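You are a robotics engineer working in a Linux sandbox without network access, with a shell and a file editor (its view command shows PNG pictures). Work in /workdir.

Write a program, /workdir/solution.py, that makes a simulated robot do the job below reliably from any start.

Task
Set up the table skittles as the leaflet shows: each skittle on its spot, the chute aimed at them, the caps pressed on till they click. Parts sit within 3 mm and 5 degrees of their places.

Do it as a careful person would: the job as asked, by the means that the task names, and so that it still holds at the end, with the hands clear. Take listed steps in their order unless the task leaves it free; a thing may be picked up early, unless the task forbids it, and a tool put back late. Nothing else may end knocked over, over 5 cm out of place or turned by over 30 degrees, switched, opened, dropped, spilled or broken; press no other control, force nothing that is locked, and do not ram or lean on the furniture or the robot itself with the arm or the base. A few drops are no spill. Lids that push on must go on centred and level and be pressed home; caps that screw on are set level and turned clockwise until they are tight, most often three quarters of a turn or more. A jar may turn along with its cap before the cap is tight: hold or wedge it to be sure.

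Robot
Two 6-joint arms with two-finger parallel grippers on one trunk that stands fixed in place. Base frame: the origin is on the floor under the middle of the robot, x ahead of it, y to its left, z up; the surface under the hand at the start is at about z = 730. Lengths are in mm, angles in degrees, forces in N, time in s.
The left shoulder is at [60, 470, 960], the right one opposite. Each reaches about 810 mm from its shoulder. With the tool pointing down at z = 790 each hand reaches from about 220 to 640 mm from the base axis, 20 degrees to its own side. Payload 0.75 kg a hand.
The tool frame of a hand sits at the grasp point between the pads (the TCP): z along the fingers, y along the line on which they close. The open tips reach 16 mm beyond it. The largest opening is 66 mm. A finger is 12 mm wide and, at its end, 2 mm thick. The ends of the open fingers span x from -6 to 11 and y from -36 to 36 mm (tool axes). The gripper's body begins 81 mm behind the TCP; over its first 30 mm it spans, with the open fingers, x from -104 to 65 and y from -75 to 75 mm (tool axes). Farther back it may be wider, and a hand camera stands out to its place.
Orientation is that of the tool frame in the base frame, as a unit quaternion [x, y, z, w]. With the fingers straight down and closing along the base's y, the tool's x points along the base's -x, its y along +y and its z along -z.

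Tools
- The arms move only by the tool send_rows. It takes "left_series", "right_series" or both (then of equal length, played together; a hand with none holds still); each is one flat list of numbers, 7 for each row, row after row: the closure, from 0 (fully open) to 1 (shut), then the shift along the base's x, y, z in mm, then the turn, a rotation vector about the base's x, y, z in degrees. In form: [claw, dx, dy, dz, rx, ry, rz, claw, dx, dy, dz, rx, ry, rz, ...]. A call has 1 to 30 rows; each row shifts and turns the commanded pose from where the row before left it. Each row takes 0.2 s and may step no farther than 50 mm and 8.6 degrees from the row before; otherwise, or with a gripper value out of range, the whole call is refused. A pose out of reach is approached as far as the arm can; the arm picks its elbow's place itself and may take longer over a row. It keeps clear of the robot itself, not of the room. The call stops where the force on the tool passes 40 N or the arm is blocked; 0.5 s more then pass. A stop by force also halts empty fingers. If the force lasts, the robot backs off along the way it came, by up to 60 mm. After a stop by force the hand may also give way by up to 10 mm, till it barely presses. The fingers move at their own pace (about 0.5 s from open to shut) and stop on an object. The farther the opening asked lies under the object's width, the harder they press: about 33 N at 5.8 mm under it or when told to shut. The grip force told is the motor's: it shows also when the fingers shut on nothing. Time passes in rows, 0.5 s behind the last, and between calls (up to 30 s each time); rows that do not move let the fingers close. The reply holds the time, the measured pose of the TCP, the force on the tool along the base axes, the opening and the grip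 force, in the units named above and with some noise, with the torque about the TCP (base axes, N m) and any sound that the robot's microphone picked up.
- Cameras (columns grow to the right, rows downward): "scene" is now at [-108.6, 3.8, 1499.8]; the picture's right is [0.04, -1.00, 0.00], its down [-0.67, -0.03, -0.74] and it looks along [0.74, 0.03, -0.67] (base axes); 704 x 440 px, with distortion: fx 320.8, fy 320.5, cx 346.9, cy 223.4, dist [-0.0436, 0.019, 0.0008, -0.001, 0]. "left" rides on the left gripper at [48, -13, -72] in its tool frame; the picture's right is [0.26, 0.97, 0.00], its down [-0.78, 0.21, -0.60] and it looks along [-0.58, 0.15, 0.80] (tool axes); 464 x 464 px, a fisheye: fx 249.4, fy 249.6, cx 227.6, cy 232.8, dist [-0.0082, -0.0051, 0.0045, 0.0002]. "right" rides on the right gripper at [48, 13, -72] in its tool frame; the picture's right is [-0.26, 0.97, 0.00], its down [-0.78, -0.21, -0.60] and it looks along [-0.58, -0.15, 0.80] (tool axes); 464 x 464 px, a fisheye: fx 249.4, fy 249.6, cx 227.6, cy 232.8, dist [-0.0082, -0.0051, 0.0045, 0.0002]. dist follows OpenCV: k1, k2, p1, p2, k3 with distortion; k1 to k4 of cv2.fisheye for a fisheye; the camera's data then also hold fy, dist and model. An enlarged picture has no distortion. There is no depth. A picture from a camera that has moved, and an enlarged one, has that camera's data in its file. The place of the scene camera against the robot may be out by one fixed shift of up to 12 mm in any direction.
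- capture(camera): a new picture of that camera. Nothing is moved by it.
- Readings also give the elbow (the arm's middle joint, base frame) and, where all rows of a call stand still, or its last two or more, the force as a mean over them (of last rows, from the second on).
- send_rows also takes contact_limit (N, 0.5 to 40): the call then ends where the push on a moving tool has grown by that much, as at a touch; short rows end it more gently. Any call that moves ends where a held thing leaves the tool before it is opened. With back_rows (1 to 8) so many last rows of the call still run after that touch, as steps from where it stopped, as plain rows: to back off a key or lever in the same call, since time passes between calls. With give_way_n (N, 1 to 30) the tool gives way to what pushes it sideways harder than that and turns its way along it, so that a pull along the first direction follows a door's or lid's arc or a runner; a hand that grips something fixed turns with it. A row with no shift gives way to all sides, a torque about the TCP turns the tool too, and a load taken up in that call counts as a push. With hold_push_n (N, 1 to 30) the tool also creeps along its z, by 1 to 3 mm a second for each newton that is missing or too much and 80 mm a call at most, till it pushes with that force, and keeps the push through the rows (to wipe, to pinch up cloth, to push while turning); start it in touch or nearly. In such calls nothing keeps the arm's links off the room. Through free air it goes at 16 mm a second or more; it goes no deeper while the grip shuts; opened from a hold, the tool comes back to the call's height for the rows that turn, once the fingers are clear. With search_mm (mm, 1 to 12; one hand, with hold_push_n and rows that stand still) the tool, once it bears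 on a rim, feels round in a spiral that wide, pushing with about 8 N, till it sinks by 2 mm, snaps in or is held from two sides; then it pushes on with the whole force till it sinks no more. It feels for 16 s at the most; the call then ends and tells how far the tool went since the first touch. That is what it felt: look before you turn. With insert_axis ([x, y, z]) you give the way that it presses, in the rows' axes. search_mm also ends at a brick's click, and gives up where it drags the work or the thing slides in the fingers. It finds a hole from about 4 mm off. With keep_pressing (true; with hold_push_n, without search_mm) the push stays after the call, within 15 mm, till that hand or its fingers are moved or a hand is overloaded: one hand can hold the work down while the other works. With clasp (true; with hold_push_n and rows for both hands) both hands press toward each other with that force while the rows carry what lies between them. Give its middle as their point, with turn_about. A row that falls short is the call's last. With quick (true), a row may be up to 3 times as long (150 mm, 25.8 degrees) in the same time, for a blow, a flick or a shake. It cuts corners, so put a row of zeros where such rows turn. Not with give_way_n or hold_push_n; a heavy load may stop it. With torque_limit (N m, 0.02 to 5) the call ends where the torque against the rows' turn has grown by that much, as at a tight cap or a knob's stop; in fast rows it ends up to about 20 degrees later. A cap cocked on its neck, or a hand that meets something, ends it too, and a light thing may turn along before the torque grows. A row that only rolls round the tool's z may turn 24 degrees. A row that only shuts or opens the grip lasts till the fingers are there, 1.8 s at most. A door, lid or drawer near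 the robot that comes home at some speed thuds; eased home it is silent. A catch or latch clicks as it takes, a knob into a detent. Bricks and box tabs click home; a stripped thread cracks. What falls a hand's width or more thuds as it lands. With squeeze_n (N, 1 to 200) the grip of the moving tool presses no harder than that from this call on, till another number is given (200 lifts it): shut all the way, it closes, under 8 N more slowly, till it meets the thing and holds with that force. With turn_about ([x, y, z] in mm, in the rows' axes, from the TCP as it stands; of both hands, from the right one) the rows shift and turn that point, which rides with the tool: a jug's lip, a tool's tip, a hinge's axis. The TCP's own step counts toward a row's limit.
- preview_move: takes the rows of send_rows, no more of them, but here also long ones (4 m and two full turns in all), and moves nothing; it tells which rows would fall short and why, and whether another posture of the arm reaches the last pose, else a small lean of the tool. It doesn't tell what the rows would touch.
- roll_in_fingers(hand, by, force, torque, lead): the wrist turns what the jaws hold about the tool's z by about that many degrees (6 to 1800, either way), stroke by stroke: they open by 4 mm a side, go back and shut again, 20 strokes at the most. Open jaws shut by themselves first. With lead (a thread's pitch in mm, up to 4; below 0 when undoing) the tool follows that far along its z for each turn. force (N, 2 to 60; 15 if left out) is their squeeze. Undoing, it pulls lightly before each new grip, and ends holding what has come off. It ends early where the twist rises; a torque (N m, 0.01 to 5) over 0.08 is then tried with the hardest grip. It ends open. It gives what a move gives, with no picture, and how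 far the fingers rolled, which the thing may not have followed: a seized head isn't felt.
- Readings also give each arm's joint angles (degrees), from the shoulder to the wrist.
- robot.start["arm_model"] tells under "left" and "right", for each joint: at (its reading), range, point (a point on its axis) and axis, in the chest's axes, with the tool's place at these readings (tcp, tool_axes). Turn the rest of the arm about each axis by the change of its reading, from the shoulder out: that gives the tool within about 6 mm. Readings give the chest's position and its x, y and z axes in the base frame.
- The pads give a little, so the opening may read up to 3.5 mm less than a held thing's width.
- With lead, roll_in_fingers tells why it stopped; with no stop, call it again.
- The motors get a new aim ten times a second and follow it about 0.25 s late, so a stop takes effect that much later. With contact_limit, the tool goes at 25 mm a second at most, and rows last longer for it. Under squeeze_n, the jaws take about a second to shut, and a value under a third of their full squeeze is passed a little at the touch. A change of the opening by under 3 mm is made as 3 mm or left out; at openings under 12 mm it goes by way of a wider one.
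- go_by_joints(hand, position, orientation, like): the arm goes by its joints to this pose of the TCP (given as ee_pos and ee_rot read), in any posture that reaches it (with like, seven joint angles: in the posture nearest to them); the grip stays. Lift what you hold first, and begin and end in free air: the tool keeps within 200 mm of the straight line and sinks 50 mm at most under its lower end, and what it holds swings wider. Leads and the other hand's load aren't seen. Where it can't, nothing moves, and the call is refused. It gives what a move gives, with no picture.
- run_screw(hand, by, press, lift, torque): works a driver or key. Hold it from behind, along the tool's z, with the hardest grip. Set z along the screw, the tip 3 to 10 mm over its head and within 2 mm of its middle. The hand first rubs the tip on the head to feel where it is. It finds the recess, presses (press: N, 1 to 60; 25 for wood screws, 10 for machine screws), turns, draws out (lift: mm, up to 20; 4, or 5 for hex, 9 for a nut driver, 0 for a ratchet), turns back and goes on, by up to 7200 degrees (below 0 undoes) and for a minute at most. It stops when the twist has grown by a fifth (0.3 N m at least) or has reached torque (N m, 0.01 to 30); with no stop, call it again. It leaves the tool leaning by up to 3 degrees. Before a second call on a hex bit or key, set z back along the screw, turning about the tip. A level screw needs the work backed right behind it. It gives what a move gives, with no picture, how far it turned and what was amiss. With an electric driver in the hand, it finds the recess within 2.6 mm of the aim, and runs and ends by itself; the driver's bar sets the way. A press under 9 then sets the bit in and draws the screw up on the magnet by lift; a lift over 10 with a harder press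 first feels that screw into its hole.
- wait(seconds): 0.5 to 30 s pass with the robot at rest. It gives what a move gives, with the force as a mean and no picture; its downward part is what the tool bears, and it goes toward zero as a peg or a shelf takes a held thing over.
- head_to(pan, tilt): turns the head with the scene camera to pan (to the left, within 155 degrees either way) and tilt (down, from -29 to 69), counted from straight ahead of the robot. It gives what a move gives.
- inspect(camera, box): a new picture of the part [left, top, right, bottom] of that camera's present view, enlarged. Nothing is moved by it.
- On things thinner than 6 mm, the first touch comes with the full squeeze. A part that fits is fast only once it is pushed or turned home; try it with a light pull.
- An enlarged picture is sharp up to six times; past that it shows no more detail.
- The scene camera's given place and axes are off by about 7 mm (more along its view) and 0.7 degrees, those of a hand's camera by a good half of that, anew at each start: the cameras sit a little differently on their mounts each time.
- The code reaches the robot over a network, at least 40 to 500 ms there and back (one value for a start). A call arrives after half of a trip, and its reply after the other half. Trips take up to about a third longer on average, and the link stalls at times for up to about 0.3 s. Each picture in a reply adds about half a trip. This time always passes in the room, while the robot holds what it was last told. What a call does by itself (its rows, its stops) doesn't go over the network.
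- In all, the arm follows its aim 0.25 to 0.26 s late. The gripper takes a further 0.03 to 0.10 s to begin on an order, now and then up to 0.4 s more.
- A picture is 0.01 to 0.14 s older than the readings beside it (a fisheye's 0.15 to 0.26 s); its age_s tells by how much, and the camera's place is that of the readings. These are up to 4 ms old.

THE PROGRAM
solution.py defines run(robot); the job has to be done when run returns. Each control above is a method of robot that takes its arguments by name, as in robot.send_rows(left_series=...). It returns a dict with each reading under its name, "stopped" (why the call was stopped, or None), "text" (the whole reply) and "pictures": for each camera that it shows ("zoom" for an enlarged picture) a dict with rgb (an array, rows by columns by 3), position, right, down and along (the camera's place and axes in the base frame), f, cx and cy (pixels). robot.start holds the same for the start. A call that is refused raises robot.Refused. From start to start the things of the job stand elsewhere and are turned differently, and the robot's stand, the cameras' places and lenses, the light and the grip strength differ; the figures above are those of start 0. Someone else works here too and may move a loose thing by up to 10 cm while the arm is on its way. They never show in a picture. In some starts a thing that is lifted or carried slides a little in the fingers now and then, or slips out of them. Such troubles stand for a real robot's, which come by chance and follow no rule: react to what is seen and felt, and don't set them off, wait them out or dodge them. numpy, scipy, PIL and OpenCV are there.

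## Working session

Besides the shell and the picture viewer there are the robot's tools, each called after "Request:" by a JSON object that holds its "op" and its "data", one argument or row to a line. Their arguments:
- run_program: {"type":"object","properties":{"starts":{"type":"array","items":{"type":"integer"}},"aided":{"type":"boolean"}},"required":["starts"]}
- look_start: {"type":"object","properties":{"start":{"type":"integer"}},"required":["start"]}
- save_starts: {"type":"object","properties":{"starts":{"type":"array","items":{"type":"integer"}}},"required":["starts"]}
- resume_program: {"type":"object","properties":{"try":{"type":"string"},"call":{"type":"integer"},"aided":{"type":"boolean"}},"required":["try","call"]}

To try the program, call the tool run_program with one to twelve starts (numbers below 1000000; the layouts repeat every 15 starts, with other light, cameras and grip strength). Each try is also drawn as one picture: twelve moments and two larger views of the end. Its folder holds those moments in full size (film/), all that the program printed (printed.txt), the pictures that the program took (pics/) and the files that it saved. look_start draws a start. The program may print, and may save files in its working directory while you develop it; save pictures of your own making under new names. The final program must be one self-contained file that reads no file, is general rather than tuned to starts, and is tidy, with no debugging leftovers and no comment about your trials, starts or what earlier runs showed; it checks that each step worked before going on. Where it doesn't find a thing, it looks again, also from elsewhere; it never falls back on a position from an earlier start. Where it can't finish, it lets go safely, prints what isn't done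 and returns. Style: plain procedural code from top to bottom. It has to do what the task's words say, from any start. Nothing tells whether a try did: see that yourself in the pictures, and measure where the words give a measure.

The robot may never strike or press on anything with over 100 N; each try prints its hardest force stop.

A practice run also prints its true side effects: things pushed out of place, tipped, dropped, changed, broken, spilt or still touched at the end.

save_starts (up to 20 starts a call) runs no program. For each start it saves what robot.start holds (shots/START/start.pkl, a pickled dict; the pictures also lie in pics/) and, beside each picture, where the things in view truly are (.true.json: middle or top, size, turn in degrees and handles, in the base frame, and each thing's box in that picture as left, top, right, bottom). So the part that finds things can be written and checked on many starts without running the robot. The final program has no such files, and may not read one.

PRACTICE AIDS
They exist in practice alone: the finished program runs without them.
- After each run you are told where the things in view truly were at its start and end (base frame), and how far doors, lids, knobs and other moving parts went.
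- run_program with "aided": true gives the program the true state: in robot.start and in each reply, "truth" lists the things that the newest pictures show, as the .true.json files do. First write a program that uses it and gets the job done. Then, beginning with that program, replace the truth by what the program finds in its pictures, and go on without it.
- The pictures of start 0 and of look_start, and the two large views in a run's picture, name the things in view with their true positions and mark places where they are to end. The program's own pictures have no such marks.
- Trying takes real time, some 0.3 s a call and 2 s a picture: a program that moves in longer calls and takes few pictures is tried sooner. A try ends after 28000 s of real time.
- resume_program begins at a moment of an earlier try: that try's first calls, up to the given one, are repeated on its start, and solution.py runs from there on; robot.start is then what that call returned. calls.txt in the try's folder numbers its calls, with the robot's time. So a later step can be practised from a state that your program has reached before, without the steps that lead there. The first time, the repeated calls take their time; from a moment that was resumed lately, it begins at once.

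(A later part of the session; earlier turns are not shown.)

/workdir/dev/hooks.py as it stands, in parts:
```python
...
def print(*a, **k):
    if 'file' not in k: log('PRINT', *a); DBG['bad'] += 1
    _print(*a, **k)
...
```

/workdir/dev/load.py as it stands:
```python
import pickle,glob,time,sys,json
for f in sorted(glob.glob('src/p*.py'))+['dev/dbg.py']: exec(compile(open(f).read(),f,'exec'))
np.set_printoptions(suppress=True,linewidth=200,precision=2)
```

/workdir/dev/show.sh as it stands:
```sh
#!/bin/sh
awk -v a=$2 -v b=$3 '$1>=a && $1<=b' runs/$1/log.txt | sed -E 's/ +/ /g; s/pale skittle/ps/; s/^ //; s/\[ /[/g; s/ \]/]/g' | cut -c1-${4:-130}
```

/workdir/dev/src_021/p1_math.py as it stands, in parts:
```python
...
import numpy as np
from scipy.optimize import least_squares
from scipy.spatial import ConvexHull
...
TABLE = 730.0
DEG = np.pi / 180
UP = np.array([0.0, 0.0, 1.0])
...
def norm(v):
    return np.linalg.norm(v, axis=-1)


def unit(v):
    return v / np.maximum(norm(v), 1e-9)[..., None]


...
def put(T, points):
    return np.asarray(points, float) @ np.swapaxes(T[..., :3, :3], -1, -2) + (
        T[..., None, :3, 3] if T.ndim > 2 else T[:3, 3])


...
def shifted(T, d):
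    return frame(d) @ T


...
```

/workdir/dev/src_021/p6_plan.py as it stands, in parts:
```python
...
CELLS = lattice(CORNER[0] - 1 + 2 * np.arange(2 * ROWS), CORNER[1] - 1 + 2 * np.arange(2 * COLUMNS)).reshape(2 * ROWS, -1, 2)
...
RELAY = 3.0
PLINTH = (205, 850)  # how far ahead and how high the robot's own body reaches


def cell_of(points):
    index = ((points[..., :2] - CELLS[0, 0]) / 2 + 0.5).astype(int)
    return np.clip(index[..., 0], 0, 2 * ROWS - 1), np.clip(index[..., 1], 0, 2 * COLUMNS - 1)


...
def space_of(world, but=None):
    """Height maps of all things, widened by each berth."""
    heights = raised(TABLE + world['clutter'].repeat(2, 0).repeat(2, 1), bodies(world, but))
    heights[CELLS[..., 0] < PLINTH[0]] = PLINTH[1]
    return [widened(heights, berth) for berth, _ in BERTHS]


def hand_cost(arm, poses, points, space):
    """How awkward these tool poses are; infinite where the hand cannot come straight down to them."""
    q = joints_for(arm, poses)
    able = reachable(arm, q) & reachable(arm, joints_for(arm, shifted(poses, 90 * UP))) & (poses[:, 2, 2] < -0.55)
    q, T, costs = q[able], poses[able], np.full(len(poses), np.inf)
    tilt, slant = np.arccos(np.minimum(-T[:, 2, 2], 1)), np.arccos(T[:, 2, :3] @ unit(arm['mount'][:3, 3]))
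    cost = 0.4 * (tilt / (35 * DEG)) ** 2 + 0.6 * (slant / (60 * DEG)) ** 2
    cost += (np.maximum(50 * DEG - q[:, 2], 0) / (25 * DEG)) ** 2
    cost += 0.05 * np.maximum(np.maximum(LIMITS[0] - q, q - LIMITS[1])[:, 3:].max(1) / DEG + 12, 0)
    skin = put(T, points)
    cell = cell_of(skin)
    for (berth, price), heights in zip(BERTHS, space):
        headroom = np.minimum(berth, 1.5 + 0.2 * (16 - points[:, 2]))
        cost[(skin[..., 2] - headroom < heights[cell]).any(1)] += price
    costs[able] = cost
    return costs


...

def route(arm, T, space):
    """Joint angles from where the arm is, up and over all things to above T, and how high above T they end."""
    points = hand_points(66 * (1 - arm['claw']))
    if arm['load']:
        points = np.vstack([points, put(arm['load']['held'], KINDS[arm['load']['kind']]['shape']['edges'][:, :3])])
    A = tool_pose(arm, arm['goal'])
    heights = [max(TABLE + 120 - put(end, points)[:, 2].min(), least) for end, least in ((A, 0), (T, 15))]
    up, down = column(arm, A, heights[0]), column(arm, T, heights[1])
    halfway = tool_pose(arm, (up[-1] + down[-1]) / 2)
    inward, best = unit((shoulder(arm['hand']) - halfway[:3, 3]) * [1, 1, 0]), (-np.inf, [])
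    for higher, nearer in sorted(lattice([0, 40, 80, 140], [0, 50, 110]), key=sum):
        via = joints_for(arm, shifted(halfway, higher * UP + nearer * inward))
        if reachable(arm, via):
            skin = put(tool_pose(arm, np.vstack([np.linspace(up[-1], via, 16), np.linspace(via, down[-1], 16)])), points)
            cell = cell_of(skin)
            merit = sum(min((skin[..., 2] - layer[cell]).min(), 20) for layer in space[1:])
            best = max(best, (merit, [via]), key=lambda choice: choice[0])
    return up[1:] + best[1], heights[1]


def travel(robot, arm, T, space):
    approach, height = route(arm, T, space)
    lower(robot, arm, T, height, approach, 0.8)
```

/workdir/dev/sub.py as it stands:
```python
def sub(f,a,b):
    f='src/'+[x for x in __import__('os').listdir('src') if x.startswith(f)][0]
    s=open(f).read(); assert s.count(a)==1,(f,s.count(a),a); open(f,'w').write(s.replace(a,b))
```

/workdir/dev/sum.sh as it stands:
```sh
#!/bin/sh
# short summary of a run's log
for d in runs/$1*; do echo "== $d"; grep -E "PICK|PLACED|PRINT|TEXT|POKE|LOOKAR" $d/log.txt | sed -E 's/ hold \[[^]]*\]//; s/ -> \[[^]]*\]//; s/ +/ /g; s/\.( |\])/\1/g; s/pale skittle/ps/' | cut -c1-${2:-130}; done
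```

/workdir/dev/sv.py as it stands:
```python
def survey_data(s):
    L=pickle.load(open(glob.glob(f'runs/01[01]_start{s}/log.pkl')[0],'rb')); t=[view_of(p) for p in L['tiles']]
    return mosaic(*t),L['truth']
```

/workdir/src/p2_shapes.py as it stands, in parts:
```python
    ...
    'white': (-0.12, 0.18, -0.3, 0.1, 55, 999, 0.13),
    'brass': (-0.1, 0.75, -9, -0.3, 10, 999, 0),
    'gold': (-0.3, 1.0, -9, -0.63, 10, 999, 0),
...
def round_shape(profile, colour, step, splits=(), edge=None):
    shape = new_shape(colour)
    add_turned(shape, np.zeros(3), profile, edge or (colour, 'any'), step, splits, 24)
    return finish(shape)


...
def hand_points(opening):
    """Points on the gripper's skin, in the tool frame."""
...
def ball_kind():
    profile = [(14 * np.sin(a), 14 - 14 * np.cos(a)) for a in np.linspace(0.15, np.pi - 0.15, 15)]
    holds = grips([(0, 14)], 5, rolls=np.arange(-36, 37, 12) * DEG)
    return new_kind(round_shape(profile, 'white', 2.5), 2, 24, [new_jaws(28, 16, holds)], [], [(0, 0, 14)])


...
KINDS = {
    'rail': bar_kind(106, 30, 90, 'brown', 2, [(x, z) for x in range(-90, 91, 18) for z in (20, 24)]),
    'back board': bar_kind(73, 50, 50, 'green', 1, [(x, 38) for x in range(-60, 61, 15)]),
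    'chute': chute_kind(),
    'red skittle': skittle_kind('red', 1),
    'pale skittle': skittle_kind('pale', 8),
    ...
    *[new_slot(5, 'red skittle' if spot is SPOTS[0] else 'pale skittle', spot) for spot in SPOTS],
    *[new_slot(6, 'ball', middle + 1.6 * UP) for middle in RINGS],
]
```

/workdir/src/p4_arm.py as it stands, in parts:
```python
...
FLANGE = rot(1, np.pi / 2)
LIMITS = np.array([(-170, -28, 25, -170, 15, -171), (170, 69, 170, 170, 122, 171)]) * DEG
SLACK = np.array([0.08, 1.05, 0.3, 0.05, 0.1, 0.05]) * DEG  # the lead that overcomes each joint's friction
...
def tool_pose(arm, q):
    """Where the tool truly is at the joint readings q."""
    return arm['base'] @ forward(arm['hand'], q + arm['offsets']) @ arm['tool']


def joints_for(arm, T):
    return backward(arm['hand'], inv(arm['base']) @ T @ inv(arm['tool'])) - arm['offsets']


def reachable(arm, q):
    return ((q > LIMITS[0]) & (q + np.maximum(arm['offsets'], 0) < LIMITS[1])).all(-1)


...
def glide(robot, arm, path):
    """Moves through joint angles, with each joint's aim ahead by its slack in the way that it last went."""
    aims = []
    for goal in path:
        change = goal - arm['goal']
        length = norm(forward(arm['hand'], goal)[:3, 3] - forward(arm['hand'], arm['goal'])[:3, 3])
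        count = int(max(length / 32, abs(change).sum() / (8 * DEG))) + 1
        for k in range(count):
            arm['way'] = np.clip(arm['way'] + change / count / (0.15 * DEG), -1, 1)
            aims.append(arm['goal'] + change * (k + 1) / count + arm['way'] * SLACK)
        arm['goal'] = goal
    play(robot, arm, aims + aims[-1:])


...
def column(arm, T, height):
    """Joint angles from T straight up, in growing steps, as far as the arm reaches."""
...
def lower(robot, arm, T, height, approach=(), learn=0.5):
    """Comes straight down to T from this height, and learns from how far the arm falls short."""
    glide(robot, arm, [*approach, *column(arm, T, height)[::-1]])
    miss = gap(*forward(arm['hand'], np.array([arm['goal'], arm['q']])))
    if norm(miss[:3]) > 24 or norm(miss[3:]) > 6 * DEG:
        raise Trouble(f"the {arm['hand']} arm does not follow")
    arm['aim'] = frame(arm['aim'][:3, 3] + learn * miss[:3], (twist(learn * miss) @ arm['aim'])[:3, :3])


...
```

Request:
{"op": "run_program", "data": {
  "starts": [1],
  "aided": true
}}

```text
start 1: the program ran to its end; ended at 673 s after 469 calls; force stops 0; side effects: none; picture: runs/022_start1/film.png
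truly, at the start (base frame, mm): skittle board middle [521.0, -71.0, 759.0], turned -91.0 degrees; side rail middle [656.0, 72.0, 745.0], turned -84.0 degrees; side rail middle [659.0, -217.0, 745.0], turned 83.0 degrees; green back board middle [668.0, -497.0, 755.0], turned -93.0 degrees; red chute middle [656.0, 291.0, 762.0], turned -82.0 degrees; pale skittle middle [397.0, 201.0, 766.0], turned 0.0 degrees; pale skittle middle [442.0, 197.0, 766.0], turned -118.0 degrees; pale skittle middle [504.0, 181.0, 766.0], turned -83.0 degrees; pale skittle middle [605.0, 187.0, 766.0], turned -126.0 degrees; red skittle middle [522.0, 243.0, 766.0], turned -104.0 degrees; pale skittle middle [491.0, 325.0, 766.0], turned 83.0 degrees; pale skittle middle [342.0, 95.0, 766.0], turned -107.0 degrees; pale skittle middle [548.0, 304.0, 766.0], turned -109.0 degrees; pale skittle middle [468.0, 253.0, 766.0], turned -17.0 degrees; cream ball middle [469.0, -443.0, 744.0], turned -122.0 degrees; cream ball middle [545.0, -519.0, 744.0], turned 85.0 degrees
truly, at the end (base frame, mm): skittle board middle [521.0, -71.0, 759.0], turned -91.0 degrees; side rail middle [656.0, 72.0, 745.0], turned -84.0 degrees; side rail middle [659.0, -217.0, 745.0], turned 83.0 degrees; green back board middle [668.0, -497.0, 755.0], turned -93.0 degrees; red chute middle [656.0, 291.0, 762.0], turned -82.0 degrees; pale skittle middle [397.0, 201.0, 766.0], turned 0.0 degrees; pale skittle middle [442.0, 197.0, 766.0], turned -118.0 degrees; pale skittle middle [504.0, 181.0, 766.0], turned -83.0 degrees; pale skittle middle [605.0, 187.0, 766.0], turned -126.0 degrees; red skittle middle [522.0, 243.0, 766.0], turned -104.0 degrees; pale skittle middle [491.0, 325.0, 766.0], turned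 83.0 degrees; pale skittle middle [342.0, 95.0, 766.0], turned -107.0 degrees; pale skittle middle [548.0, 304.0, 766.0], turned -109.0 degrees; pale skittle middle [468.0, 253.0, 766.0], turned -17.0 degrees; cream ball middle [469.0, -443.0, 744.0], turned -122.0 degrees; cream ball middle [545.0, -519.0, 744.0], turned 85.0 degrees
```

```bash
cd /workdir; cat > dev/t53.py <<'EOF'
import pickle, numpy as np, sys
np.set_printoptions(suppress=True, linewidth=200, precision=2)
out = pickle.load(open(sys.argv[1], 'rb'))
def rt(r):
    s = 1 if r['hand']=='left' else -1
    d = r['T'][:2,3]-[60,470*s]; d/=np.linalg.norm(d)
    return np.array(r['e']) @ np.array([[d[0],-d[1],0],[d[1],d[0],0],[0,0,1]])
for mode in (0,1):
    E = np.array([rt(r) for r in out if r['mode']==mode])
    Q = np.degrees([r['dq'] for r in out if r['mode']==mode])
    print('mode', mode, E.shape)
    G = E.reshape(8,-1,*E.shape[1:]); W = (G-G.mean(1,keepdims=True)).reshape(E.shape)
    for k in range(E.shape[1]):
        print(k, 'mean', E[:,k].mean(0), 'sd', E[:,k].std(0), 'within', W[:,k].std(0), 'change mean', (E[:,k]-E[:,0]).mean(0), 'sd', (E[:,k]-E[:,0]).std(0), 'dq', Q[:,k].mean(0), Q[:,k].std(0))
for g in range(8):
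    E = np.array([rt(r)[0] for r in out[g*12:g*12+12]])
    print(out[g*12]['T'][:3,3], E.mean(0), E.std(0))
for r in out[:12]: print(rt(r).ravel())
EOF
python dev/t53.py runs/022_start1/creep.pkl
```

```text
mode 0 (48, 5, 3)
0 mean [-0.24 -0.12 -0.14] sd [0.77 0.6  0.84] within [0.65 0.54 0.7 ] change mean [0. 0. 0.] sd [0. 0. 0.] dq [-0.02 -0.01  0.04  0.02  0.    0.03] [0.08 0.19 0.28 0.17 0.27 0.28]
1 mean [-0.27 -0.13 -0.11] sd [0.75 0.6  0.83] within [0.61 0.53 0.67] change mean [-0.03 -0.01  0.02] sd [0.28 0.14 0.48] dq [-0.02 -0.01  0.04 -0.01  0.01  0.06] [0.08 0.17 0.27 0.18 0.28 0.29]
2 mean [-0.31 -0.12 -0.21] sd [0.64 0.58 0.81] within [0.42 0.52 0.63] change mean [-0.07 -0.   -0.07] sd [0.5  0.17 0.61] dq [-0.02 -0.01  0.06  0.   -0.    0.04] [0.08 0.17 0.23 0.17 0.27 0.29]
3 mean [-0.37 -0.11 -0.15] sd [0.7  0.54 0.73] within [0.41 0.46 0.54] change mean [-0.12  0.01 -0.01] sd [0.62 0.2  0.69] dq [-0.02 -0.02  0.06  0.    0.    0.05] [0.08 0.16 0.28 0.18 0.31 0.29]
4 mean [-0.32 -0.15 -0.31] sd [0.74 0.52 0.9 ] within [0.46 0.46 0.68] change mean [-0.07 -0.03 -0.17] sd [0.57 0.25 0.76] dq [-0.02  0.01  0.04 -0.    0.01  0.05] [0.08 0.19 0.29 0.18 0.3  0.28]
mode 1 (48, 4, 3)
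0 mean [-0.31 -0.13  0.  ] sd [0.68 0.51 0.83] within [0.48 0.46 0.51] change mean [0. 0. 0.] sd [0. 0. 0.] dq [-0.02 -0.05  0.09  0.01 -0.04  0.03] [0.06 0.15 0.23 0.17 0.26 0.24]
1 mean [-0.32 -0.15  0.12] sd [0.76 0.47 0.8 ] within [0.49 0.41 0.55] change mean [-0.01 -0.02  0.12] sd [0.41 0.15 0.54] dq [-0.02 -0.07  0.1  -0.   -0.04  0.04] [0.06 0.15 0.24 0.2  0.28 0.26]
2 mean [-0.36 -0.15  0.07] sd [0.75 0.52 0.88] within [0.41 0.45 0.55] change mean [-0.05 -0.02  0.07] sd [0.5  0.2  0.64] dq [-0.02 -0.06  0.09  0.01 -0.02  0.02] [0.07 0.16 0.22 0.2  0.26 0.27]
3 mean [-0.28 -0.15  0.11] sd [0.66 0.47 0.81] within [0.38 0.39 0.53] change mean [ 0.03 -0.02  0.11] sd [0.5  0.22 0.68] dq [-0.02 -0.05  0.07 -0.01 -0.02  0.03] [0.07 0.16 0.22 0.22 0.26 0.28]
[468.19 186.13 880.  ] [-0.15 -0.5  -0.69] [0.69 0.26 0.51]
[414.19  38.53 880.  ] [-0.52  0.    0.5 ] [0.6  0.58 0.52]
[419.03 140.76 880.  ] [-0.61 -0.2  -0.17] [0.56 0.74 0.56]
[366.19  32.87 880.  ] [ 0.21 -0.34  0.18] [0.4  0.51 0.43]
[ 373.38 -191.58  880.  ] [ 0.23 -0.01 -0.94] [0.64 0.45 0.63]
[ 498.34 -137.47  880.  ] [-0.11 -0.21  0.1 ] [0.48 0.46 1.06]
[340.69 -68.   880.  ] [-1.11  0.28  0.73] [0.76 0.6  0.64]
[ 503.16 -158.74  880.  ] [-0.16 -0.03 -0.27] [0.58 0.29 0.67]
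[-0.11 -0.36 -0.6   0.11 -0.32 -0.5   0.25 -0.35  0.    0.5  -0.18 -0.3   0.47 -0.32 -0.4 ]
[-1.97 -0.31 -2.1  -1.89 -0.25 -1.1  -1.05 -0.4  -0.4  -0.83 -0.37 -0.2 ]
[ 0.15 -0.54 -0.6   0.15 -0.54 -1.1   0.42 -0.59 -0.7  -0.03 -0.3  -0.4   0.25 -0.35  0.3 ]
[ 0.11 -0.32 -0.6   0.06 -0.24 -0.6   0.11 -0.32  0.3   0.23 -0.49 -0.5 ]
[-0.66 -0.62 -0.3  -0.16 -0.63  0.4  -0.13 -0.49  0.   -0.1  -0.72  0.1  -0.77 -0.45  0.  ]
[-0.49 -0.86 -0.4  -0.4  -0.8   0.   -0.35 -0.89 -0.1  -0.21 -0.91  0.2 ]
[-0.1  -0.72 -0.6   0.01 -0.88 -0.3   0.01 -0.88 -1.   -0.13 -0.85  0.1   0.15 -0.91  0.1 ]
[-0.44 -0.58 -0.6  -0.47 -0.36  0.3  -0.38 -0.67 -0.2  -0.4  -0.8   0.  ]
[ 0.61 -0.34 -1.1   0.42 -0.59 -0.9   0.51 -0.54 -0.7   0.87 -0.53 -0.5   0.81 -0.45 -1.1 ]
[-0.17  0.09 -1.    0.14 -0.18 -0.7   0.16 -0.04 -0.6   0.64 -0.2  -0.3 ]
[ 0.73 -0.87 -0.4   1.04 -0.78  0.    0.46 -0.82 -0.3   0.79 -0.95 -0.1   0.77 -1.09 -0.1 ]
[ 0.51 -0.54  0.    0.56 -0.62 -0.4  -0.13 -0.49  0.6   0.12 -0.68 -0.7 ]
```

```bash
cd /workdir; grep -hE "PLACED cap" runs/021_*/log.txt runs/020_*/log.txt | cut -c1-80 | head -40; grep -n -E "PICK cap|PLACED cap" runs/021_start13/log.txt | cut -c1-60
```

```text
 208   488 PLACED cap [-0.1 -0.2  0. ] yaw 0.0
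 248   563 PLACED cap [ 0.4 -0.2  0. ] yaw 0.0
 287   636 PLACED cap [ 0.8 -0.2  0. ] yaw 0.0
 329   702 PLACED cap [ 0.7 -0.2  0. ] yaw 0.0
 311   871 PLACED cap [ 0.6 -0.6  0. ] yaw -0.0
 349   948 PLACED cap [0.4 0.1 0. ] yaw 0.0
 399  1063 PLACED cap [ 0.2 -0.1  0. ] yaw 0.0
 194   549 PLACED cap [ 0.3 -0.1  0. ] yaw -0.0
 244   646 PLACED cap [ 0.7 -0.4  0. ] yaw 0.0
 279   716 PLACED cap [ 0.3 -0.1  0. ] yaw 0.0
 315   791 PLACED cap [ 0.7 -0.4 -0. ] yaw 0.0
 209   542 PLACED cap [ 0.4 -0.   0. ] yaw 0.0
 244   612 PLACED cap [-0.1 -0.3  0. ] yaw 0.0
 290   699 PLACED cap [0.9 0.5 0. ] yaw -0.0
 329   772 PLACED cap [0.5 0.2 0. ] yaw -0.0
 477   931 PLACED cap [-0.  -0.3  0. ] yaw 0.0
 526  1005 PLACED cap [-1.  -1.4  0. ] yaw -0.0
 589  1096 PLACED cap [-0.1 -0.2  0. ] yaw 0.0
 623  1154 PLACED cap [ 0.6 -0.3  0. ] yaw 0.0
 560  1176 PLACED cap [-0.  -0.3  0. ] yaw -0.0
 610  1253 PLACED cap [ 0.9 -1.   0. ] yaw 0.0
 648  1314 PLACED cap [0.5 0.5 0. ] yaw -0.0
 685  1374 PLACED cap [0.8 0.2 0. ] yaw 0.0
 233   589 PLACED cap [ 0.  -0.4  0. ] yaw -0.0
 273   660 PLACED cap [ 0.6 -0.3  0. ] yaw 0.0
 308   723 PLACED cap [ 0.1 -0.   0. ] yaw 0.0
 282   632 PLACED cap [-0.1  0.   0. ] yaw 0.0
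 327   726 PLACED cap [-0.2 -0.3  0. ] yaw 0.0
 399   839 PLACED cap [ 0.7 -0.3  0. ] yaw -0.0
 170   406 PLACED cap [0.1 0.6 0. ] yaw 0.0
 342   662 PLACED cap [0.2 0.  0. ] yaw -0.0
 378   719 PLACED cap [0.6 0.2 0. ] yaw -0.0
 417   784 PLACED cap [-0.2 -0.5  0. ] yaw 0.0
 247   647 PLACED cap [-0.  -1.2  0. ] yaw -0.0
 298   747 PLACED cap [ 0.4 -0.   0. ] yaw 0.0
 231   540 PLACED cap [ 0.  -0.2  0. ] yaw 0.0
 269   610 PLACED cap [ 0.6 -0.4  0. ] yaw 0.0
 306   669 PLACED cap [ 1.1 -0.3  0. ] yaw 0.0
 211   493 PLACED cap [ 0.4 -0.3  0. ] yaw -0.0
 249   556 PLACED cap [0.3 0.2 0. ] yaw -0.0
283: 159   474 PICK cap right [ 623.7 -330.5  739.2] hold [ 
375: 194   549 PLACED cap [ 0.3 -0.1  0. ] yaw -0.0
377: 199   563 PICK cap right [ 543.6 -495.   739.2] hold [ 
482: 244   646 PLACED cap [ 0.7 -0.4  0. ] yaw 0.0
484: 249   658 PICK cap right [ 382.7 -392.8  739.2] hold [ 
571: 279   716 PLACED cap [ 0.3 -0.1  0. ] yaw 0.0
573: 284   728 PICK cap right [ 487.8 -527.   739.2] hold [ 
660: 315   791 PLACED cap [ 0.7 -0.4 -0. ] yaw 0.0
```

```bash
cd /workdir; dev/show.sh 021_start13 159 196 110 | awk '!/fit cap/ || $1>168' | tail -62
```

```text
159 474 SURVEY [509.2 -82.5] -91.4 missing [] fallen [] filled 2
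159 474 PICK cap right [623.7 -330.5 739.2] hold [8. 0. 17.9] tilt 25 tip 0 q [21. 57. 61. -28. 56. -96.] -> [
161 487 lower 74 miss [-1.8 0.9 -4.5] rot 0.7 F [0.2 -0.9 1.3]
163 490 lower 22 miss [-2.8 -0. -2.3] rot 0.5 F [-3.3 -0.7 0.3]
165 493 lower 10 miss [-2.2 0.3 -3.9] rot 0.5 F [-1.2 -0.2 0.7]
166 495 lower 22 miss [1.1 0.8 1.8] rot 0.6 F [-4.4 -1.8 1.4]
167 497 lower 10 miss [0.5 -0. 0.3] rot 0.2 F [-5.6 -2.4 2.1]
168 499 fingers 0 15.0 F [-3.2 -0.3 1.8]
170 501 fit cap share 1.00 sight 0.91 n 40 [-0.1 0.2 -0.1] [0.1 -0.1 0.]
170 501 in hand [-0.9 -0.1 0.1] [0.2 -0.1 0.] open 15.0
170 501 PUT q [29. 58. 50. 16. 52. 145.]
172 515 lower 32 miss [3. -2.4 1.2] rot 0.7 F [1.7 0.9 0.8]
173 515 fit cap share 1.00 sight 0.88 n 38 [-0. -0. 0.1] [0.1 0. 0.]
173 515 in hand [-0.7 0. 0.] [0.1 0. 0.] open 15.0
173 515 fit board share 0.86 sight 0.37 n 155 [-0.5 -0.3 -0.6] [-0.1 -0. 0.1]
173 515 seen [4. -3.2 41.3]
174 518 lower 20 miss [-0.1 -0.8 -0.5] rot 0.5 F [2.3 1.2 0.8]
175 518 fit cap share 0.99 sight 0.91 n 39 [-0.2 -0.1 -0.1] [0. 0.2 0.]
175 518 in hand [-0.9 -0.1 0.1] [0.2 -0.1 0.] open 15.0
175 518 fit board share 0.86 sight 0.32 n 151 [-0.3 -0.4 -0.2] [-0.2 -0.1 0.]
175 518 seen [-0.6 -1.8 18.5]
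176 521 lower 10 miss [0.3 -0.6 1.] rot 0.2 F [1.9 0.9 1.]
177 523 lower 13 miss [-0.5 0.8 -0.] rot 0.3 F [-1.2 0.5 1.3]
177 523 sink [1. 3.]
178 523 fit cap share 1.00 sight 0.89 n 39 [-0.1 -0.1 0.] [0.1 0. 0.]
178 523 in hand [-0.8 -0. 0.] [0.1 0.1 0.] open 15.0
178 523 fit board share 0.81 sight 0.28 n 123 [0.1 -0.2 -0.2] [-0.2 -0.1 -0.]
178 523 seen [-0.4 -0.4 2.9]
179 525 lower 4 miss [0.4 1.6 2.8] rot 0.4 F [-1.3 -0.9 4.]
180 527 lower 0 miss [0.4 1.7 4.7] rot 0.3 F [-3.3 -2.5 6.9]
180 527 sink [1.8 2.1]
181 527 fit cap share 1.00 sight 0.89 n 39 [-0.1 -0.1 0.1] [0.2 -0. 0.]
181 527 in hand [-0.8 -0. -0.] [0.1 0.1 0.] open 15.0
181 527 fit board share 0.80 sight 0.27 n 118 [0.4 -0.2 -0.2] [-0.3 -0.1 -0.1]
181 527 seen [0.5 0.2 1.9]
181 527 release [0.5 1.9] F [-3.3 -2.5 6.9]
182 529 fingers 32 32.0 F [-1.7 -0.3 1.2]
184 531 fit board share 0.85 sight 0.47 n 218 [-0.3 0.2 -0.1] [0.1 -0. 0.]
184 531 fit cap share 0.99 sight 1.00 n 41 [-0.1 -0.3 0.] [0. 0. -0.]
184 531 POKE
185 533 fingers 0 0.0 F [-1.9 -1.3 -2.1]
186 535 lower 10 miss [-0.8 0.5 0.1] rot 0.1 F [0.3 0.5 0.4]
187 537 lower 10 miss [0.9 1.1 4.] rot 0.4 F [-1.4 -0.6 5.1]
187 537 sink [1.6 3.4]
188 540 lower 13 miss [1.1 1. 3.5] rot 0.9 F [0.8 -1. 10.1]
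188 540 sink [2. 2.9]
189 542 lower 13 miss [0.6 -0. 4.1] rot 0.4 F [-3.7 -2.9 6.9]
189 542 sink [0.8 3.4]
190 543 bear [0. 0. -6.] miss [-0.1 -0.1 1.2] at [0.8 -0.1 3.2] F [0.3 -1. 11.7]
191 544 bear [1.2 0.6 -9.5] miss [0.2 -0.3 1.3] at [1. -0.2 2.9] F [-3.2 -2.4 14.2]
192 546 TEXT ['heard: snap'] None
192 546 bear [1.3 0.7 -13.] miss [0.1 -0.5 0.6] at [0.8 -0.3 2.] F [-5.2 -4.8 17.9]
193 547 bear [0. 0. 0.] miss [-0.1 -0.3 0.1] at [0.5 -0.1 2.1] F [-6.9 -4.9 9.]
194 549 PLACED cap [0.3 -0.1 0.] yaw -0.0
```

```bash
cd /workdir; cat > dev/t54.py <<'EOF'
import re, glob, sys, numpy as np
np.set_printoptions(suppress=True, linewidth=200, precision=1)
rows = {}
for d in sorted(glob.glob('runs/%s*' % sys.argv[1])):
    kind = None; mode = None
    for l in open(d + '/log.txt'):
        if ' PICK ' in l: kind = re.search(r'PICK (.*) (left|right)', l).group(1)
        if ' PUT ' in l: mode = 'put'
        if ' SET' in l: mode = 'set'
        if 'release' in l:
            v = [float(x) for x in re.findall(r'-?\d+\.\d*', l.split('release')[1])]
            rows.setdefault((kind, mode), []).append(v)
for k, v in rows.items():
    v = np.array(v); print(k, len(v), 'side', np.percentile(v[:, 0], [10, 50, 90]), 'above', np.percentile(v[:, 1], [0, 10, 50, 90, 100]), 'Fz', np.percentile(v[:, 4], [10, 50, 90]), 'above when Fz>4', np.percentile(v[v[:, 4] > 4, 1], [10, 50, 90]) if (v[:, 4] > 4).any() else '')
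EOF
python dev/t54.py 021
```

```text
('rail', 'put') 14 side [0.6 1.1 1.9] above [-0.9 -0.8 -0.3  1.8  3.2] Fz [1.3 2.6 8.3] above when Fz>4 [-0.7 -0.3  2.5]
('rail', 'set') 23 side [0.5 1.9 3.7] above [-0.8  0.2  0.7  2.1 25.2] Fz [ 1.   6.4 13.1] above when Fz>4 [0.5 0.8 2. ]
('cap', 'put') 24 side [0.2 0.5 1.3] above [0.7 1.  1.4 2.1 4.3] Fz [1.6 7.5 9.9] above when Fz>4 [0.9 1.4 2.1]
('chute', 'put') 7 side [0.3 0.9 1.7] above [0.3 0.4 0.4 1.  1.2] Fz [3.4 5.7 7.4] above when Fz>4 [0.3 0.4 0.8]
('back board', 'put') 6 side [0.6 0.8 1.2] above [-1.3 -0.9 -0.1  0.5  0.7] Fz [1.3 2.1 5.8] above when Fz>4 [0.2 0.4 0.6]
('pale skittle', 'set') 46 side [0.3 0.9 2.1] above [-2.  -0.6  0.7  2.   2.4] Fz [4.8 7.2 9.8] above when Fz>4 [0.  0.7 2. ]
('pale skittle', 'put') 47 side [0.6 1.  1.4] above [-2.2 -1.3 -0.6  0.   1.6] Fz [1.  4.3 6.8] above when Fz>4 [-1.  -0.6  0.2]
('red skittle', 'set') 5 side [0.7 0.8 1.2] above [-1.  -0.5  0.5  1.7  1.9] Fz [3.4 7.4 7.8] above when Fz>4 [0.4 0.9 1.8]
('red skittle', 'put') 7 side [0.8 1.  1.2] above [-1.1 -1.  -0.5 -0.1  0.1] Fz [0.  3.4 7.8] above when Fz>4 [-0.7 -0.5 -0.3]
('ball', 'put') 7 side [0.3 0.5 1. ] above [0.5 0.5 1.4 1.8 2.1] Fz [ 5.2  6.3 11.3] above when Fz>4 [0.5 1.4 1.8]
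('chute', 'set') 2 side [0.6 0.8 0.9] above [2.1 2.1 2.2 2.2 2.2] Fz [6.6 7.2 7.8] above when Fz>4 [2.1 2.2 2.2]
('cap', 'set') 3 side [1.6 1.8 2.3] above [1.1 1.2 1.6 4.6 5.3] Fz [ 6.5  9.6 18.5] above when Fz>4 [1.2 1.6 4.6]
```

```bash
cd /workdir; python - <<'EOF'
import pickle,glob
s=pickle.load(open(sorted(glob.glob('shots/*/start.pkl'))[0],'rb'))
m=s['arm_model']['left']
print([j['range'] for j in (m['joints'] if isinstance(m,dict) and 'joints' in m else m)] if True else m)
EOF
dev/sum.sh 021_start13 120 | grep -B2 -A2 PRINT | head -60; sed -n 1,60p dev/t17.py
```

```text
 315 791 PLACED cap [ 0.7 -0.4 -0 ] yaw 0.0
 320 802 PICK chute left [702.9 310.2 761.6] tilt 28 tip 22 q [-22 63 45 23 50 86] True
 333 833 PRINT the chute has slid in the fingers
 345 864 LOOKAROUND
 353 923 PICK chute left [385.3 330.9 761.8] tilt 32 tip 0 q [-10 42 89 -16 77 -28] True
--
 445 1136 PICK ps left [571.2 201.9 766 ] tilt 8 tip 0 q [ -26 57 49 -4 72 -112] False
 463 1187 PICK ps right [265 -0.9 766 ] tilt 8 tip 0 q [61 46 70 8 70 61] True
 492 1246 PRINT the ps does not sit in its place
 497 1258 PICK ps right [ 534 -171.1 784 ] tilt 8 tip 0 q [ 34 52 54 -8 74 -95] True
 523 1309 PLACED ps [ 1 -1.4 0 ] yaw -0.0
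--
 569 1419 PICK ps left [600 248.5 766 ] tilt 8 tip 0 q [-25 53 55 8 65 156] False
 587 1475 PICK ps right [265 1.4 766 ] tilt 8 tip 0 q [62 46 69 8 70 61] True
 600 1507 PRINT the board is not where it was seen
 613 1538 PICK ps right [265 -0.4 766 ] tilt 8 tip 0 q [62 46 70 8 70 61] True
 625 1570 PRINT the board is not where it was seen
 638 1601 PICK ps right [265.9 -0.3 766 ] tilt 0 tip 0 q [ 65 42 76 0 63 -112] True
 643 1616 PRINT the ps is not where it was seen
 648 1629 PICK ps right [266.1 -0.3 766 ] tilt 8 tip 0 q [61 44 73 9 67 75] True
 660 1661 PRINT the board is not where it was seen
 673 1692 PICK ps right [265.5 -0.2 766 ] tilt 8 tip 0 q [61 46 70 8 70 61] True
 685 1724 PRINT the board is not where it was seen
 698 1755 PICK ps right [265.7 0.2 766 ] tilt 25 tip 0 q [56 54 57 21 85 54] True
 723 1810 PLACED ps [0.6 1.3 0 ] yaw -0.0
--
 992 2455 PICK ball right [ 495.4 -438.1 743.8] tilt 8 tip 2 q [ 2 34 105 4 35 155] True
1014 2510 PLACED ball [0.3 0.2 0 ] yaw 0.0
1019 2524 PRINT the skittles are set up
exec(open('dev/load.py').read()); exec(open('dev/sv.py').read())
def fake_arm(h,shift,rng,sd): return dict(hand=h,base=frame(shift),offsets=rng.normal(0,sd,6)*DEG,tool=np.eye(4),mount=frame([48,-13*SIDE[h],-72]),claw=0,load=None)
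def desc(arm,T):
    q=joints_for(arm,T)/DEG; return 't%2.0f/%3.0f e%3.0f'%(np.arccos(-T[2,2])/DEG,np.arcsin(T[2,1])/DEG,q[2])
for s in sys.argv[3:]:
    v,world=pickle.load(open(f'dev/w{s}.pkl','rb')); t0=time.time(); B=world['board']; rng=np.random.default_rng(int(s))
    shift=(B[:3,3]-survey_data(s)[1][0]['centre'])*[1,1,0]
    arms={h:fake_arm(h,shift,rng,float(sys.argv[2])) for h in SIDE}
    def key(sl):
        P=(B@sl['T'])[:3,3]
        return (sl['step'], P[0] if sl['kind']=='rail' else -min(norm(P-shoulder(h)) for h in SIDE))
    out=[]
    for sl in sorted(SLOTS,key=key):
      for rep in range(3):
        part,leg,target=choose(arms,world,sl)
        if not leg: out.append(sl['kind'][:4]+':FAIL'); break
        space=space_of(world,part); n=0; c0=plan(arms,world,part,target,space)[0]; txt=''
        while True:
            n+=1; arm=arms[leg['hand']]; pl=options(arm,part['kind'],leg['to'],leg['hold'][None],space)
            txt+=' | %s %s x%3.0f z%2.0f -> %s (%s) %.1f'%(leg['hand'][0],desc(arm,leg['pose']),leg['hold'][0,3],leg['hold'][2,3],desc(arm,pl[1][0]),leg['to'][:3,3].round(),pl[0][0])
            part['T']=leg['to']
            if leg['to'] is target or n>3 or target is None: break
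            c,leg=plan(arms,world,part,target,space)
        if c0-3*(n-1)>1.9 or target is None: out.append('%s%s:%.1f/%d'%('AWAY ' if target is None else '',part['kind'][:4],c0-3*(n-1),n))
        if sys.argv[1]=='v' and c0-3*(n-1)>1.9: print(sl['kind'][:5],'%.1f'%c0,txt)
        if target is not None: part['slot']=sl; break
    print(s,'%.0fs'%(time.time()-t0),[(a['offsets'][1:3]/DEG).round().tolist() for a in arms.values()] if sys.argv[2]!='0' else '',' '.join(out),flush=True)Traceback (most recent call last):
  File "<stdin>", line 4, in <module>
TypeError: string indices must be integers, not 'str'
```

```bash
cd /workdir; python - <<'EOF'
import pickle,glob
s=pickle.load(open(sorted(glob.glob('shots/*/start.pkl'))[0],'rb'))
m=s['arm_model']['left']
print({k:(v.get('range') if isinstance(v,dict) else '') for k,v in m.items()})
print(str(m)[:900])
EOF
dev/show.sh 021_start13 320 346 110
```

```text
{'at': '', 'range': '', 'point': '', 'axis': '', 'slides': '', 'tcp': '', 'tool_axes': ''}
{'at': [41.74, 12.77, 0.0, 86.66, 0.01, 81.32, 41.59], 'range': [[-175.0, 175.0], [-104.0, 70.0], [0.0, 0.0], [2.0, 178.0], [-175.0, 175.0], [-105.0, 126.0], [-175.0, 175.0]], 'point': [[60.0, 470.0, -48.0], [60.0, 470.0, 0.0], [60.0, 470.0, 0.0], [152.8, 387.2, 279.4], [300.0, 255.8, 246.7], [373.6, 190.2, 230.3], [372.6, 191.0, 125.6]], 'axis': [[0.0, 0.0, -1.0], [0.6658, 0.7461, 0.0], [0.0, 0.0, 0.0], [0.6658, 0.7461, 0.0], [-0.7361, 0.6568, 0.1637], [0.6658, 0.7462, -0.0002], [0.0099, -0.0085, 0.9999]], 'slides': [False, False, False, False, False, False, False], 'tcp': [371.7, 191.9, 30.6], 'tool_axes': [[-1.0, 0.0018, 0.0091], [0.0018, 1.0, 0.0085], [-0.0091, 0.0085, -0.9999]]}
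320 802 SURVEY [509.1 -82.5] -91.4 missing [] fallen [] filled 6
320 802 PICK chute left [702.9 310.2 761.6] hold [-30.9 0. 46.6] tilt 28 tip 22 q [-22. 63. 45. 23. 50. 86.] -
322 814 lower 29 miss [-1.6 0.8 -4.6] rot 0.7 F [2.3 -0.9 1.5]
323 814 fit chute share 0.98 sight 0.95 n 183 [-1.5 -0.1 0.7] [0.1 0. 0.2]
323 814 fit chute share 0.08 sight 0.92 n 16 [0.3 4.3 0.] [0. -0. -3.4]
323 814 fit chute share 0.10 sight 0.94 n 20 [2.7 -0.5 -0.] [-0. 0. 1.1]
323 814 fit chute share 0.15 sight 0.97 n 29 [0.8 -2.8 -0.] [-0. -0. -4.2]
323 814 fit chute share 0.25 sight 0.97 n 46 [5.1 0.5 0.2] [0. -0.1 -1.3]
323 814 fit chute share 0.36 sight 0.96 n 68 [3.6 0.3 -0.1] [0. 0. -0.5]
323 814 fit chute share 0.39 sight 0.95 n 72 [1.8 0.8 -0.8] [-0. 0.1 -1.]
323 814 fit chute share 0.38 sight 0.95 n 71 [-1.3 -0. -0.4] [0. 0.2 -1.4]
323 814 fit chute share 0.98 sight 0.95 n 183 [1.8 6. 0.7] [0.1 0. 0.2]
323 814 fit chute share 0.98 sight 0.95 n 183 [-4.9 -6.2 0.7] [0.1 0. 0.2]
323 814 fit chute share 0.52 sight 0.94 n 95 [-6.7 -7.8 -1.4] [-0.1 -0.1 0.6]
323 814 fit chute share 0.24 sight 0.85 n 42 [-6.1 -2.1 -0.1] [0. 0. 0.3]
323 814 fit chute share 0.27 sight 0.79 n 42 [-1.9 -1.5 -0.] [0.1 0.1 -0.5]
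323 814 fit chute share 0.21 sight 0.71 n 29 [-1.4 0.3 -0.1] [-0.1 -0.2 -0.8]
323 814 fit chute share 0.20 sight 0.65 n 28 [-1.6 -0.4 -0.] [-0. -0. -0.1]
323 814 fit chute share 0.22 sight 0.56 n 27 [-1.2 -1.3 -0.1] [0.1 0. -1.1]
323 814 fit chute share 0.19 sight 0.44 n 19 [1.8 3.4 0.] [0. -0. -1.4]
324 817 lower 22 miss [-0.9 -0.2 -2.2] rot 0.3 F [-0.1 -0.7 1.]
325 817 fit chute share 0.99 sight 0.97 n 187 [0.1 0.2 0.4] [0.1 0. 0.]
325 817 fit chute share 0.05 sight 0.94 n 10 [0.4 -0.8 -0.] [-0. 0. 0.7]
325 817 fit chute share 0.07 sight 0.95 n 14 [0.7 0.5 0.] [-0. -0. 0.2]
325 817 fit chute share 0.12 sight 0.97 n 23 [1.9 3.5 0.1] [0. -0. -2.4]
325 817 fit chute share 0.20 sight 0.97 n 37 [1.8 3.1 -0.1] [0. 0. -0.2]
325 817 fit chute share 0.27 sight 0.96 n 51 [1.6 2.2 0.3] [0. -0.1 0.6]
325 817 fit chute share 0.33 sight 0.96 n 61 [0.9 2.8 -0.5] [-0.1 -0.1 1.3]
325 817 fit chute share 0.39 sight 0.96 n 72 [0.3 0.5 -0.2] [0. 0.1 -0.7]
325 817 fit chute share 0.99 sight 0.96 n 186 [3.5 6.3 0.4] [0.1 0. 0.]
325 817 fit chute share 0.99 sight 0.97 n 187 [-3.2 -6. 0.4] [0. 0. 0.]
325 817 fit chute share 0.58 sight 0.96 n 108 [-5.8 -9.4 -2.] [-0.1 -0.1 0.2]
325 817 fit chute share 0.24 sight 0.82 n 40 [-1.8 -3.3 0.] [-0. -0. -0.1]
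325 817 fit chute share 0.27 sight 0.72 n 40 [-1.6 -3.2 -0.] [-0. -0.1 -0.4]
325 817 fit chute share 0.22 sight 0.64 n 28 [-0.3 -0.7 0.1] [0. 0.1 0.1]
325 817 fit chute share 0.19 sight 0.59 n 25 [0. -0.6 0.] [-0. 0. -0.2]
325 817 fit chute share 0.22 sight 0.49 n 23 [1.8 1.6 -0.] [-0. -0. -1.]
325 817 fit chute share 0.20 sight 0.39 n 17 [1.8 1.2 -0.1] [0. -0. -1.2]
326 821 lower 49 miss [-1.2 -1. -1.4] rot 0.4 F [0.3 0.6 0.9]
327 823 lower 10 miss [-1.2 -0.6 -2.7] rot 0.2 F [-0.9 0.3 0.8]
328 825 lower 10 miss [-1.6 0.1 -2.9] rot 0.2 F [0.2 -1.1 1.1]
329 827 lower 10 miss [-2. -0.8 -3.2] rot 0.4 F [-4. 3.2 0.6]
330 829 lower 10 miss [-2.8 1. -2.8] rot 0.9 F [-6.9 2.5 1.9]
331 831 fingers 0 37.6 F [-5.4 1.8 0.1]
333 833 fit chute share 0.99 sight 0.92 n 137 [-2.5 2. 6.6] [1.1 2.6 1.5]
333 833 in hand [2.7 0.6 -7.6] [3.1 0.1 -0.6] open 37.6
333 833 PUT q [-38. 66. 34. -12. 74. -120.]
333 833 PRINT the chute has slid in the fingers
335 836 fit chute share 0.99 sight 0.92 n 136 [0. 0. 0.] [0.1 0.1 -0.1]
335 836 in hand [2.7 0.5 -7.6] [3.2 0.1 -0.5] open 37.6
335 836 SET
337 850 lower 95 miss [4. 0.9 7.9] rot 1.6 F [0.8 0.4 -0.3]
338 850 fit chute share 0.98 sight 0.92 n 135 [-0. -0.1 0.1] [0.2 -0.1 -0.1]
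338 850 in hand [2.8 0.5 -7.7] [2.9 -0.1 -0.5] open 37.6
339 853 lower 25 miss [-0.6 -0.5 2.7] rot 0.5 F [-2.6 0.5 6.4]
339 853 sink [0.9 2.1]
339 853 release [0.9 2.1] F [-2.6 0.5 6.4]
340 854 fingers 58 57.5 F [-0.6 -0.5 1.9]
345 864 SURVEY [509.1 -82.5] -91.4 missing ['chute'] fallen [] filled 6
345 864 LOOKAROUND
```

```bash
cd /workdir; cp -r src dev/src_022; python - <<'EOF'
exec(open('dev/sub.py').read())
# reach margin
sub('p4',"LIMITS = np.array([(-170, -28, 25, -170, 15, -171), (170, 69, 170, 170, 122, 171)]) * DEG",
        "LIMITS = np.array([(-171, -29, 23, -171, 14, -172), (171, 69.6, 171, 171, 123, 172)]) * DEG")
sub('p4','''def reachable(arm, q):
    return ((q > LIMITS[0]) & (q + np.maximum(arm['offsets'], 0) < LIMITS[1])).all(-1)
''','''def leeway(arm, q):
    """How far the joints are from their nearest limit."""
    return np.minimum(q - LIMITS[0], LIMITS[1] - q - np.maximum(arm['offsets'], 0)).min(-1)


def reachable(arm, q):
    return leeway(arm, q) > 0
''')
sub('p4',"count = int(max(length / 32, abs(change).sum() / (8 * DEG))) + 1",
        "count = int(max(length / (15 if arm['load'] else 32), abs(change).sum() / (8 * DEG))) + 1")
sub('p4','''    glide(robot, arm, [*approach, *column(arm, T, height)[::-1]])
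''','''    down = column(arm, T, height)[::-1]
    glide(robot, arm, [*approach, down[0], *down])
''')
sub('p6',"    able = reachable(arm, q) & reachable(arm, joints_for(arm, shifted(poses, 90 * UP))) & (poses[:, 2, 2] < -0.55)",
        "    able = (leeway(arm, q) > 0.7 * DEG) & reachable(arm, joints_for(arm, shifted(poses, 90 * UP))) & (poses[:, 2, 2] < -0.55)")
sub('p6',"    cost += (np.maximum(50 * DEG - q[:, 2], 0) / (25 * DEG)) ** 2\n",
        "    cost += (np.maximum(50 * DEG - q[:, 2], 0) / (25 * DEG)) ** 2 + 0.8 * np.maximum(3 - leeway(arm, q) / DEG, 0)\n")
sub('p6',"PLINTH = (205, 850)  # how far ahead and how high the robot's own body reaches\n",
        "PLINTH = (205, 850)  # how far ahead and how high the robot's own body reaches\nWALLS = 660\n")
sub('p6',"    heights[CELLS[..., 0] < PLINTH[0]] = PLINTH[1]\n",
        "    heights[CELLS[..., 0] < PLINTH[0]] = PLINTH[1]\n    heights[abs(CELLS[..., 1]) > WALLS] = 2 * TABLE\n")
# low carry
sub('p6','''def route(arm, T, space):
    """Joint angles from where the arm is, up and over all things to above T, and how high above T they end."""
    points = hand_points(66 * (1 - arm['claw']))
    if arm['load']:
        points = np.vstack([points, put(arm['load']['held'], KINDS[arm['load']['kind']]['shape']['edges'][:, :3])])
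    A = tool_pose(arm, arm['goal'])
''','''def moving_points(arm):
    points = hand_points(66 * (1 - arm['claw']))
    if arm['load']:
        points = np.vstack([points, put(arm['load']['held'], KINDS[arm['load']['kind']]['shape']['edges'][:, :3])])
    return points


def route(arm, T, space):
    """Joint angles from where the arm is, up and over all things to above T, and how high above T they end."""
    points, A = moving_points(arm), tool_pose(arm, arm['goal'])
''')
sub('p6','''def travel(robot, arm, T, space):
    approach, height = route(arm, T, space)
''','''def low_route(arm, T, space):
    """A route for a load, if there is one, that keeps close to the ground and so rather goes round things than over them."""
    points, ends = moving_points(arm), (arm['goal'], joints_for(arm, T))
    strides = norm(np.diff(put(tool_pose(arm, np.linspace(*ends, 9)), points), axis=0)).max(1)
    line = tool_pose(arm, np.linspace(*ends, 4 + int(strides.sum() / 12)))
    aside = np.outer(np.sin(np.linspace(0, np.pi, len(line))), unit(np.cross(UP, (line[-1] - line[0])[:3, 3])))
    best = (np.inf, None)
    for bulge in np.linspace(-1, 1, 11) * min(norm((line[-1] - line[0])[:2, 3]) / 2, 160):
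        skin = put(shifted(line, bulge * aside), points)
        tops = (space[3][cell_of(skin)] + 22 - skin[..., 2]).max(1) + line[:, 2, 3]
        tops[[0, -1]] = np.maximum(tops[[0, -1]], line[[0, -1], 2, 3] + (0, 15))
        lifts = minimum_filter1d(maximum_filter1d(tops, 9), 7) - line[:, 2, 3]
        poses = shifted(line, bulge * aside + np.outer(lifts, UP))
        q, path = joints_for(arm, poses), (poses @ arm['load']['held'])[:, :3, 3]
        if reachable(arm, q).all() and abs(np.diff(q, axis=0)).max() < 45 * DEG:
            exposure = norm(np.diff(path, axis=0)) @ (path[1:, 2] - TABLE + 10)
            choice = (exposure, (column(arm, line[0], lifts[0])[1:] + list(q[1:-1]), lifts[-1]))
            best = min(best, choice, key=lambda choice: choice[0])
    return best[1]


def travel(robot, arm, T, space):
    approach, height = arm['load'] and low_route(arm, T, space) or route(arm, T, space)
''')
sub('p1',"from scipy.optimize import","from scipy.ndimage import maximum_filter1d, minimum_filter1d\nfrom scipy.optimize import")
# ball
sub('p2',"    'brass': (","    'cream': (-0.12, 0.18, -0.3, 0.1, 45, 999, 0.35),\n    'brass': (")
sub('p2',"round_shape(profile, 'white', 2.5)","round_shape(profile, 'white', 2.5, edge=('cream', 'any'))")
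sub('p2',"middle + 1.6 * UP","middle + 2.4 * UP")
EOF
dev/sum.sh 021_start11 110 | grep -n -B3 -A3 -E "chute" | tail -40; cat dev/t30.py
```

```text
22- 321 691 POKE
23- 327 699 TEXT ['heard: snap'] None
24- 329 702 PLACED cap [ 0.7 -0.2 0 ] yaw 0.0
25: 334 710 PICK chute left [718.6 267.4 761.6] tilt 28 tip -14 q [ -13 65 41 -13 49 -122] True
26: 372 772 PLACED chute [-0.2 -0.2 0 ] yaw 0.3
27- 377 784 PICK back board right [ 706.7 -368.6 755 ] tilt 17 tip 0 q [ 9 62 44 -1 56 8] True
28- 402 824 PLACED back board [ 0.4 -0.5 -0.1] yaw -0.1
29- 407 833 PICK ps left [495.1 192.8 766 ] tilt 8 tip 0 q [-31 52 58 -3 78 -31] False
--
57- 827 1693 PRINT the right arm cannot reach there
58- 829 1696 PRINT there is no room for the ball
59- 835 1711 LOOKAROUND
60: 849 1762 PICK chute left [514.6 53.7 779.6] tilt 17 tip 0 q [ -36 58 48 -15 67 -116] True
61: 873 1802 PLACED chute [-0.4 -0.4 -0 ] yaw -0.1
62- 878 1814 PICK ball right [ 724.2 -309.1 743.8] tilt 32 tip 6 q [ 6 69 39 28 47 112] True
63- 894 1856 PRINT the right arm cannot reach there
64- 896 1858 PRINT there is no room for the ball
# replay all picking looks through sight_part
exec(open('dev/lib.py').read())
search_close=lambda *a:None
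for tag in sys.argv[1:]:
    d,looks,worlds,cal=load_run(tag); out=[]; cnt=0; t0=time.time()
    for n,(p,T,items) in sorted(looks.items()):
        if len(items)<2 or items[1][0] not in KINDS or items[0][1]<KINDS[items[1][0]]['width']+6: continue
        kind,T0,T1=items[1]; w=dict(worlds[max(k for k in worlds if k<=n)]); w['parts']=[]
        v=loadpic(p); v['T']=T; fg=(fingers_shape(items[0][1]),T@items[0][2]); part=new_part(kind,T@T0); cnt+=1
        try:
            R=sight_part(v,w,part,T@T0,[(BOARD,w['board']),fg],11); e=norm(put(R,KINDS[kind]['shape']['middle'])-put(T@T1,KINDS[kind]['shape']['middle']))
            if e>1: out.append('%d %s diff %.1f'%(n,kind,e))
        except Trouble as t: out.append('%d %s'%(n,str(t)[4:24]))
    print(tag,cnt,'%.0fs'%(time.time()-t0),out)
```

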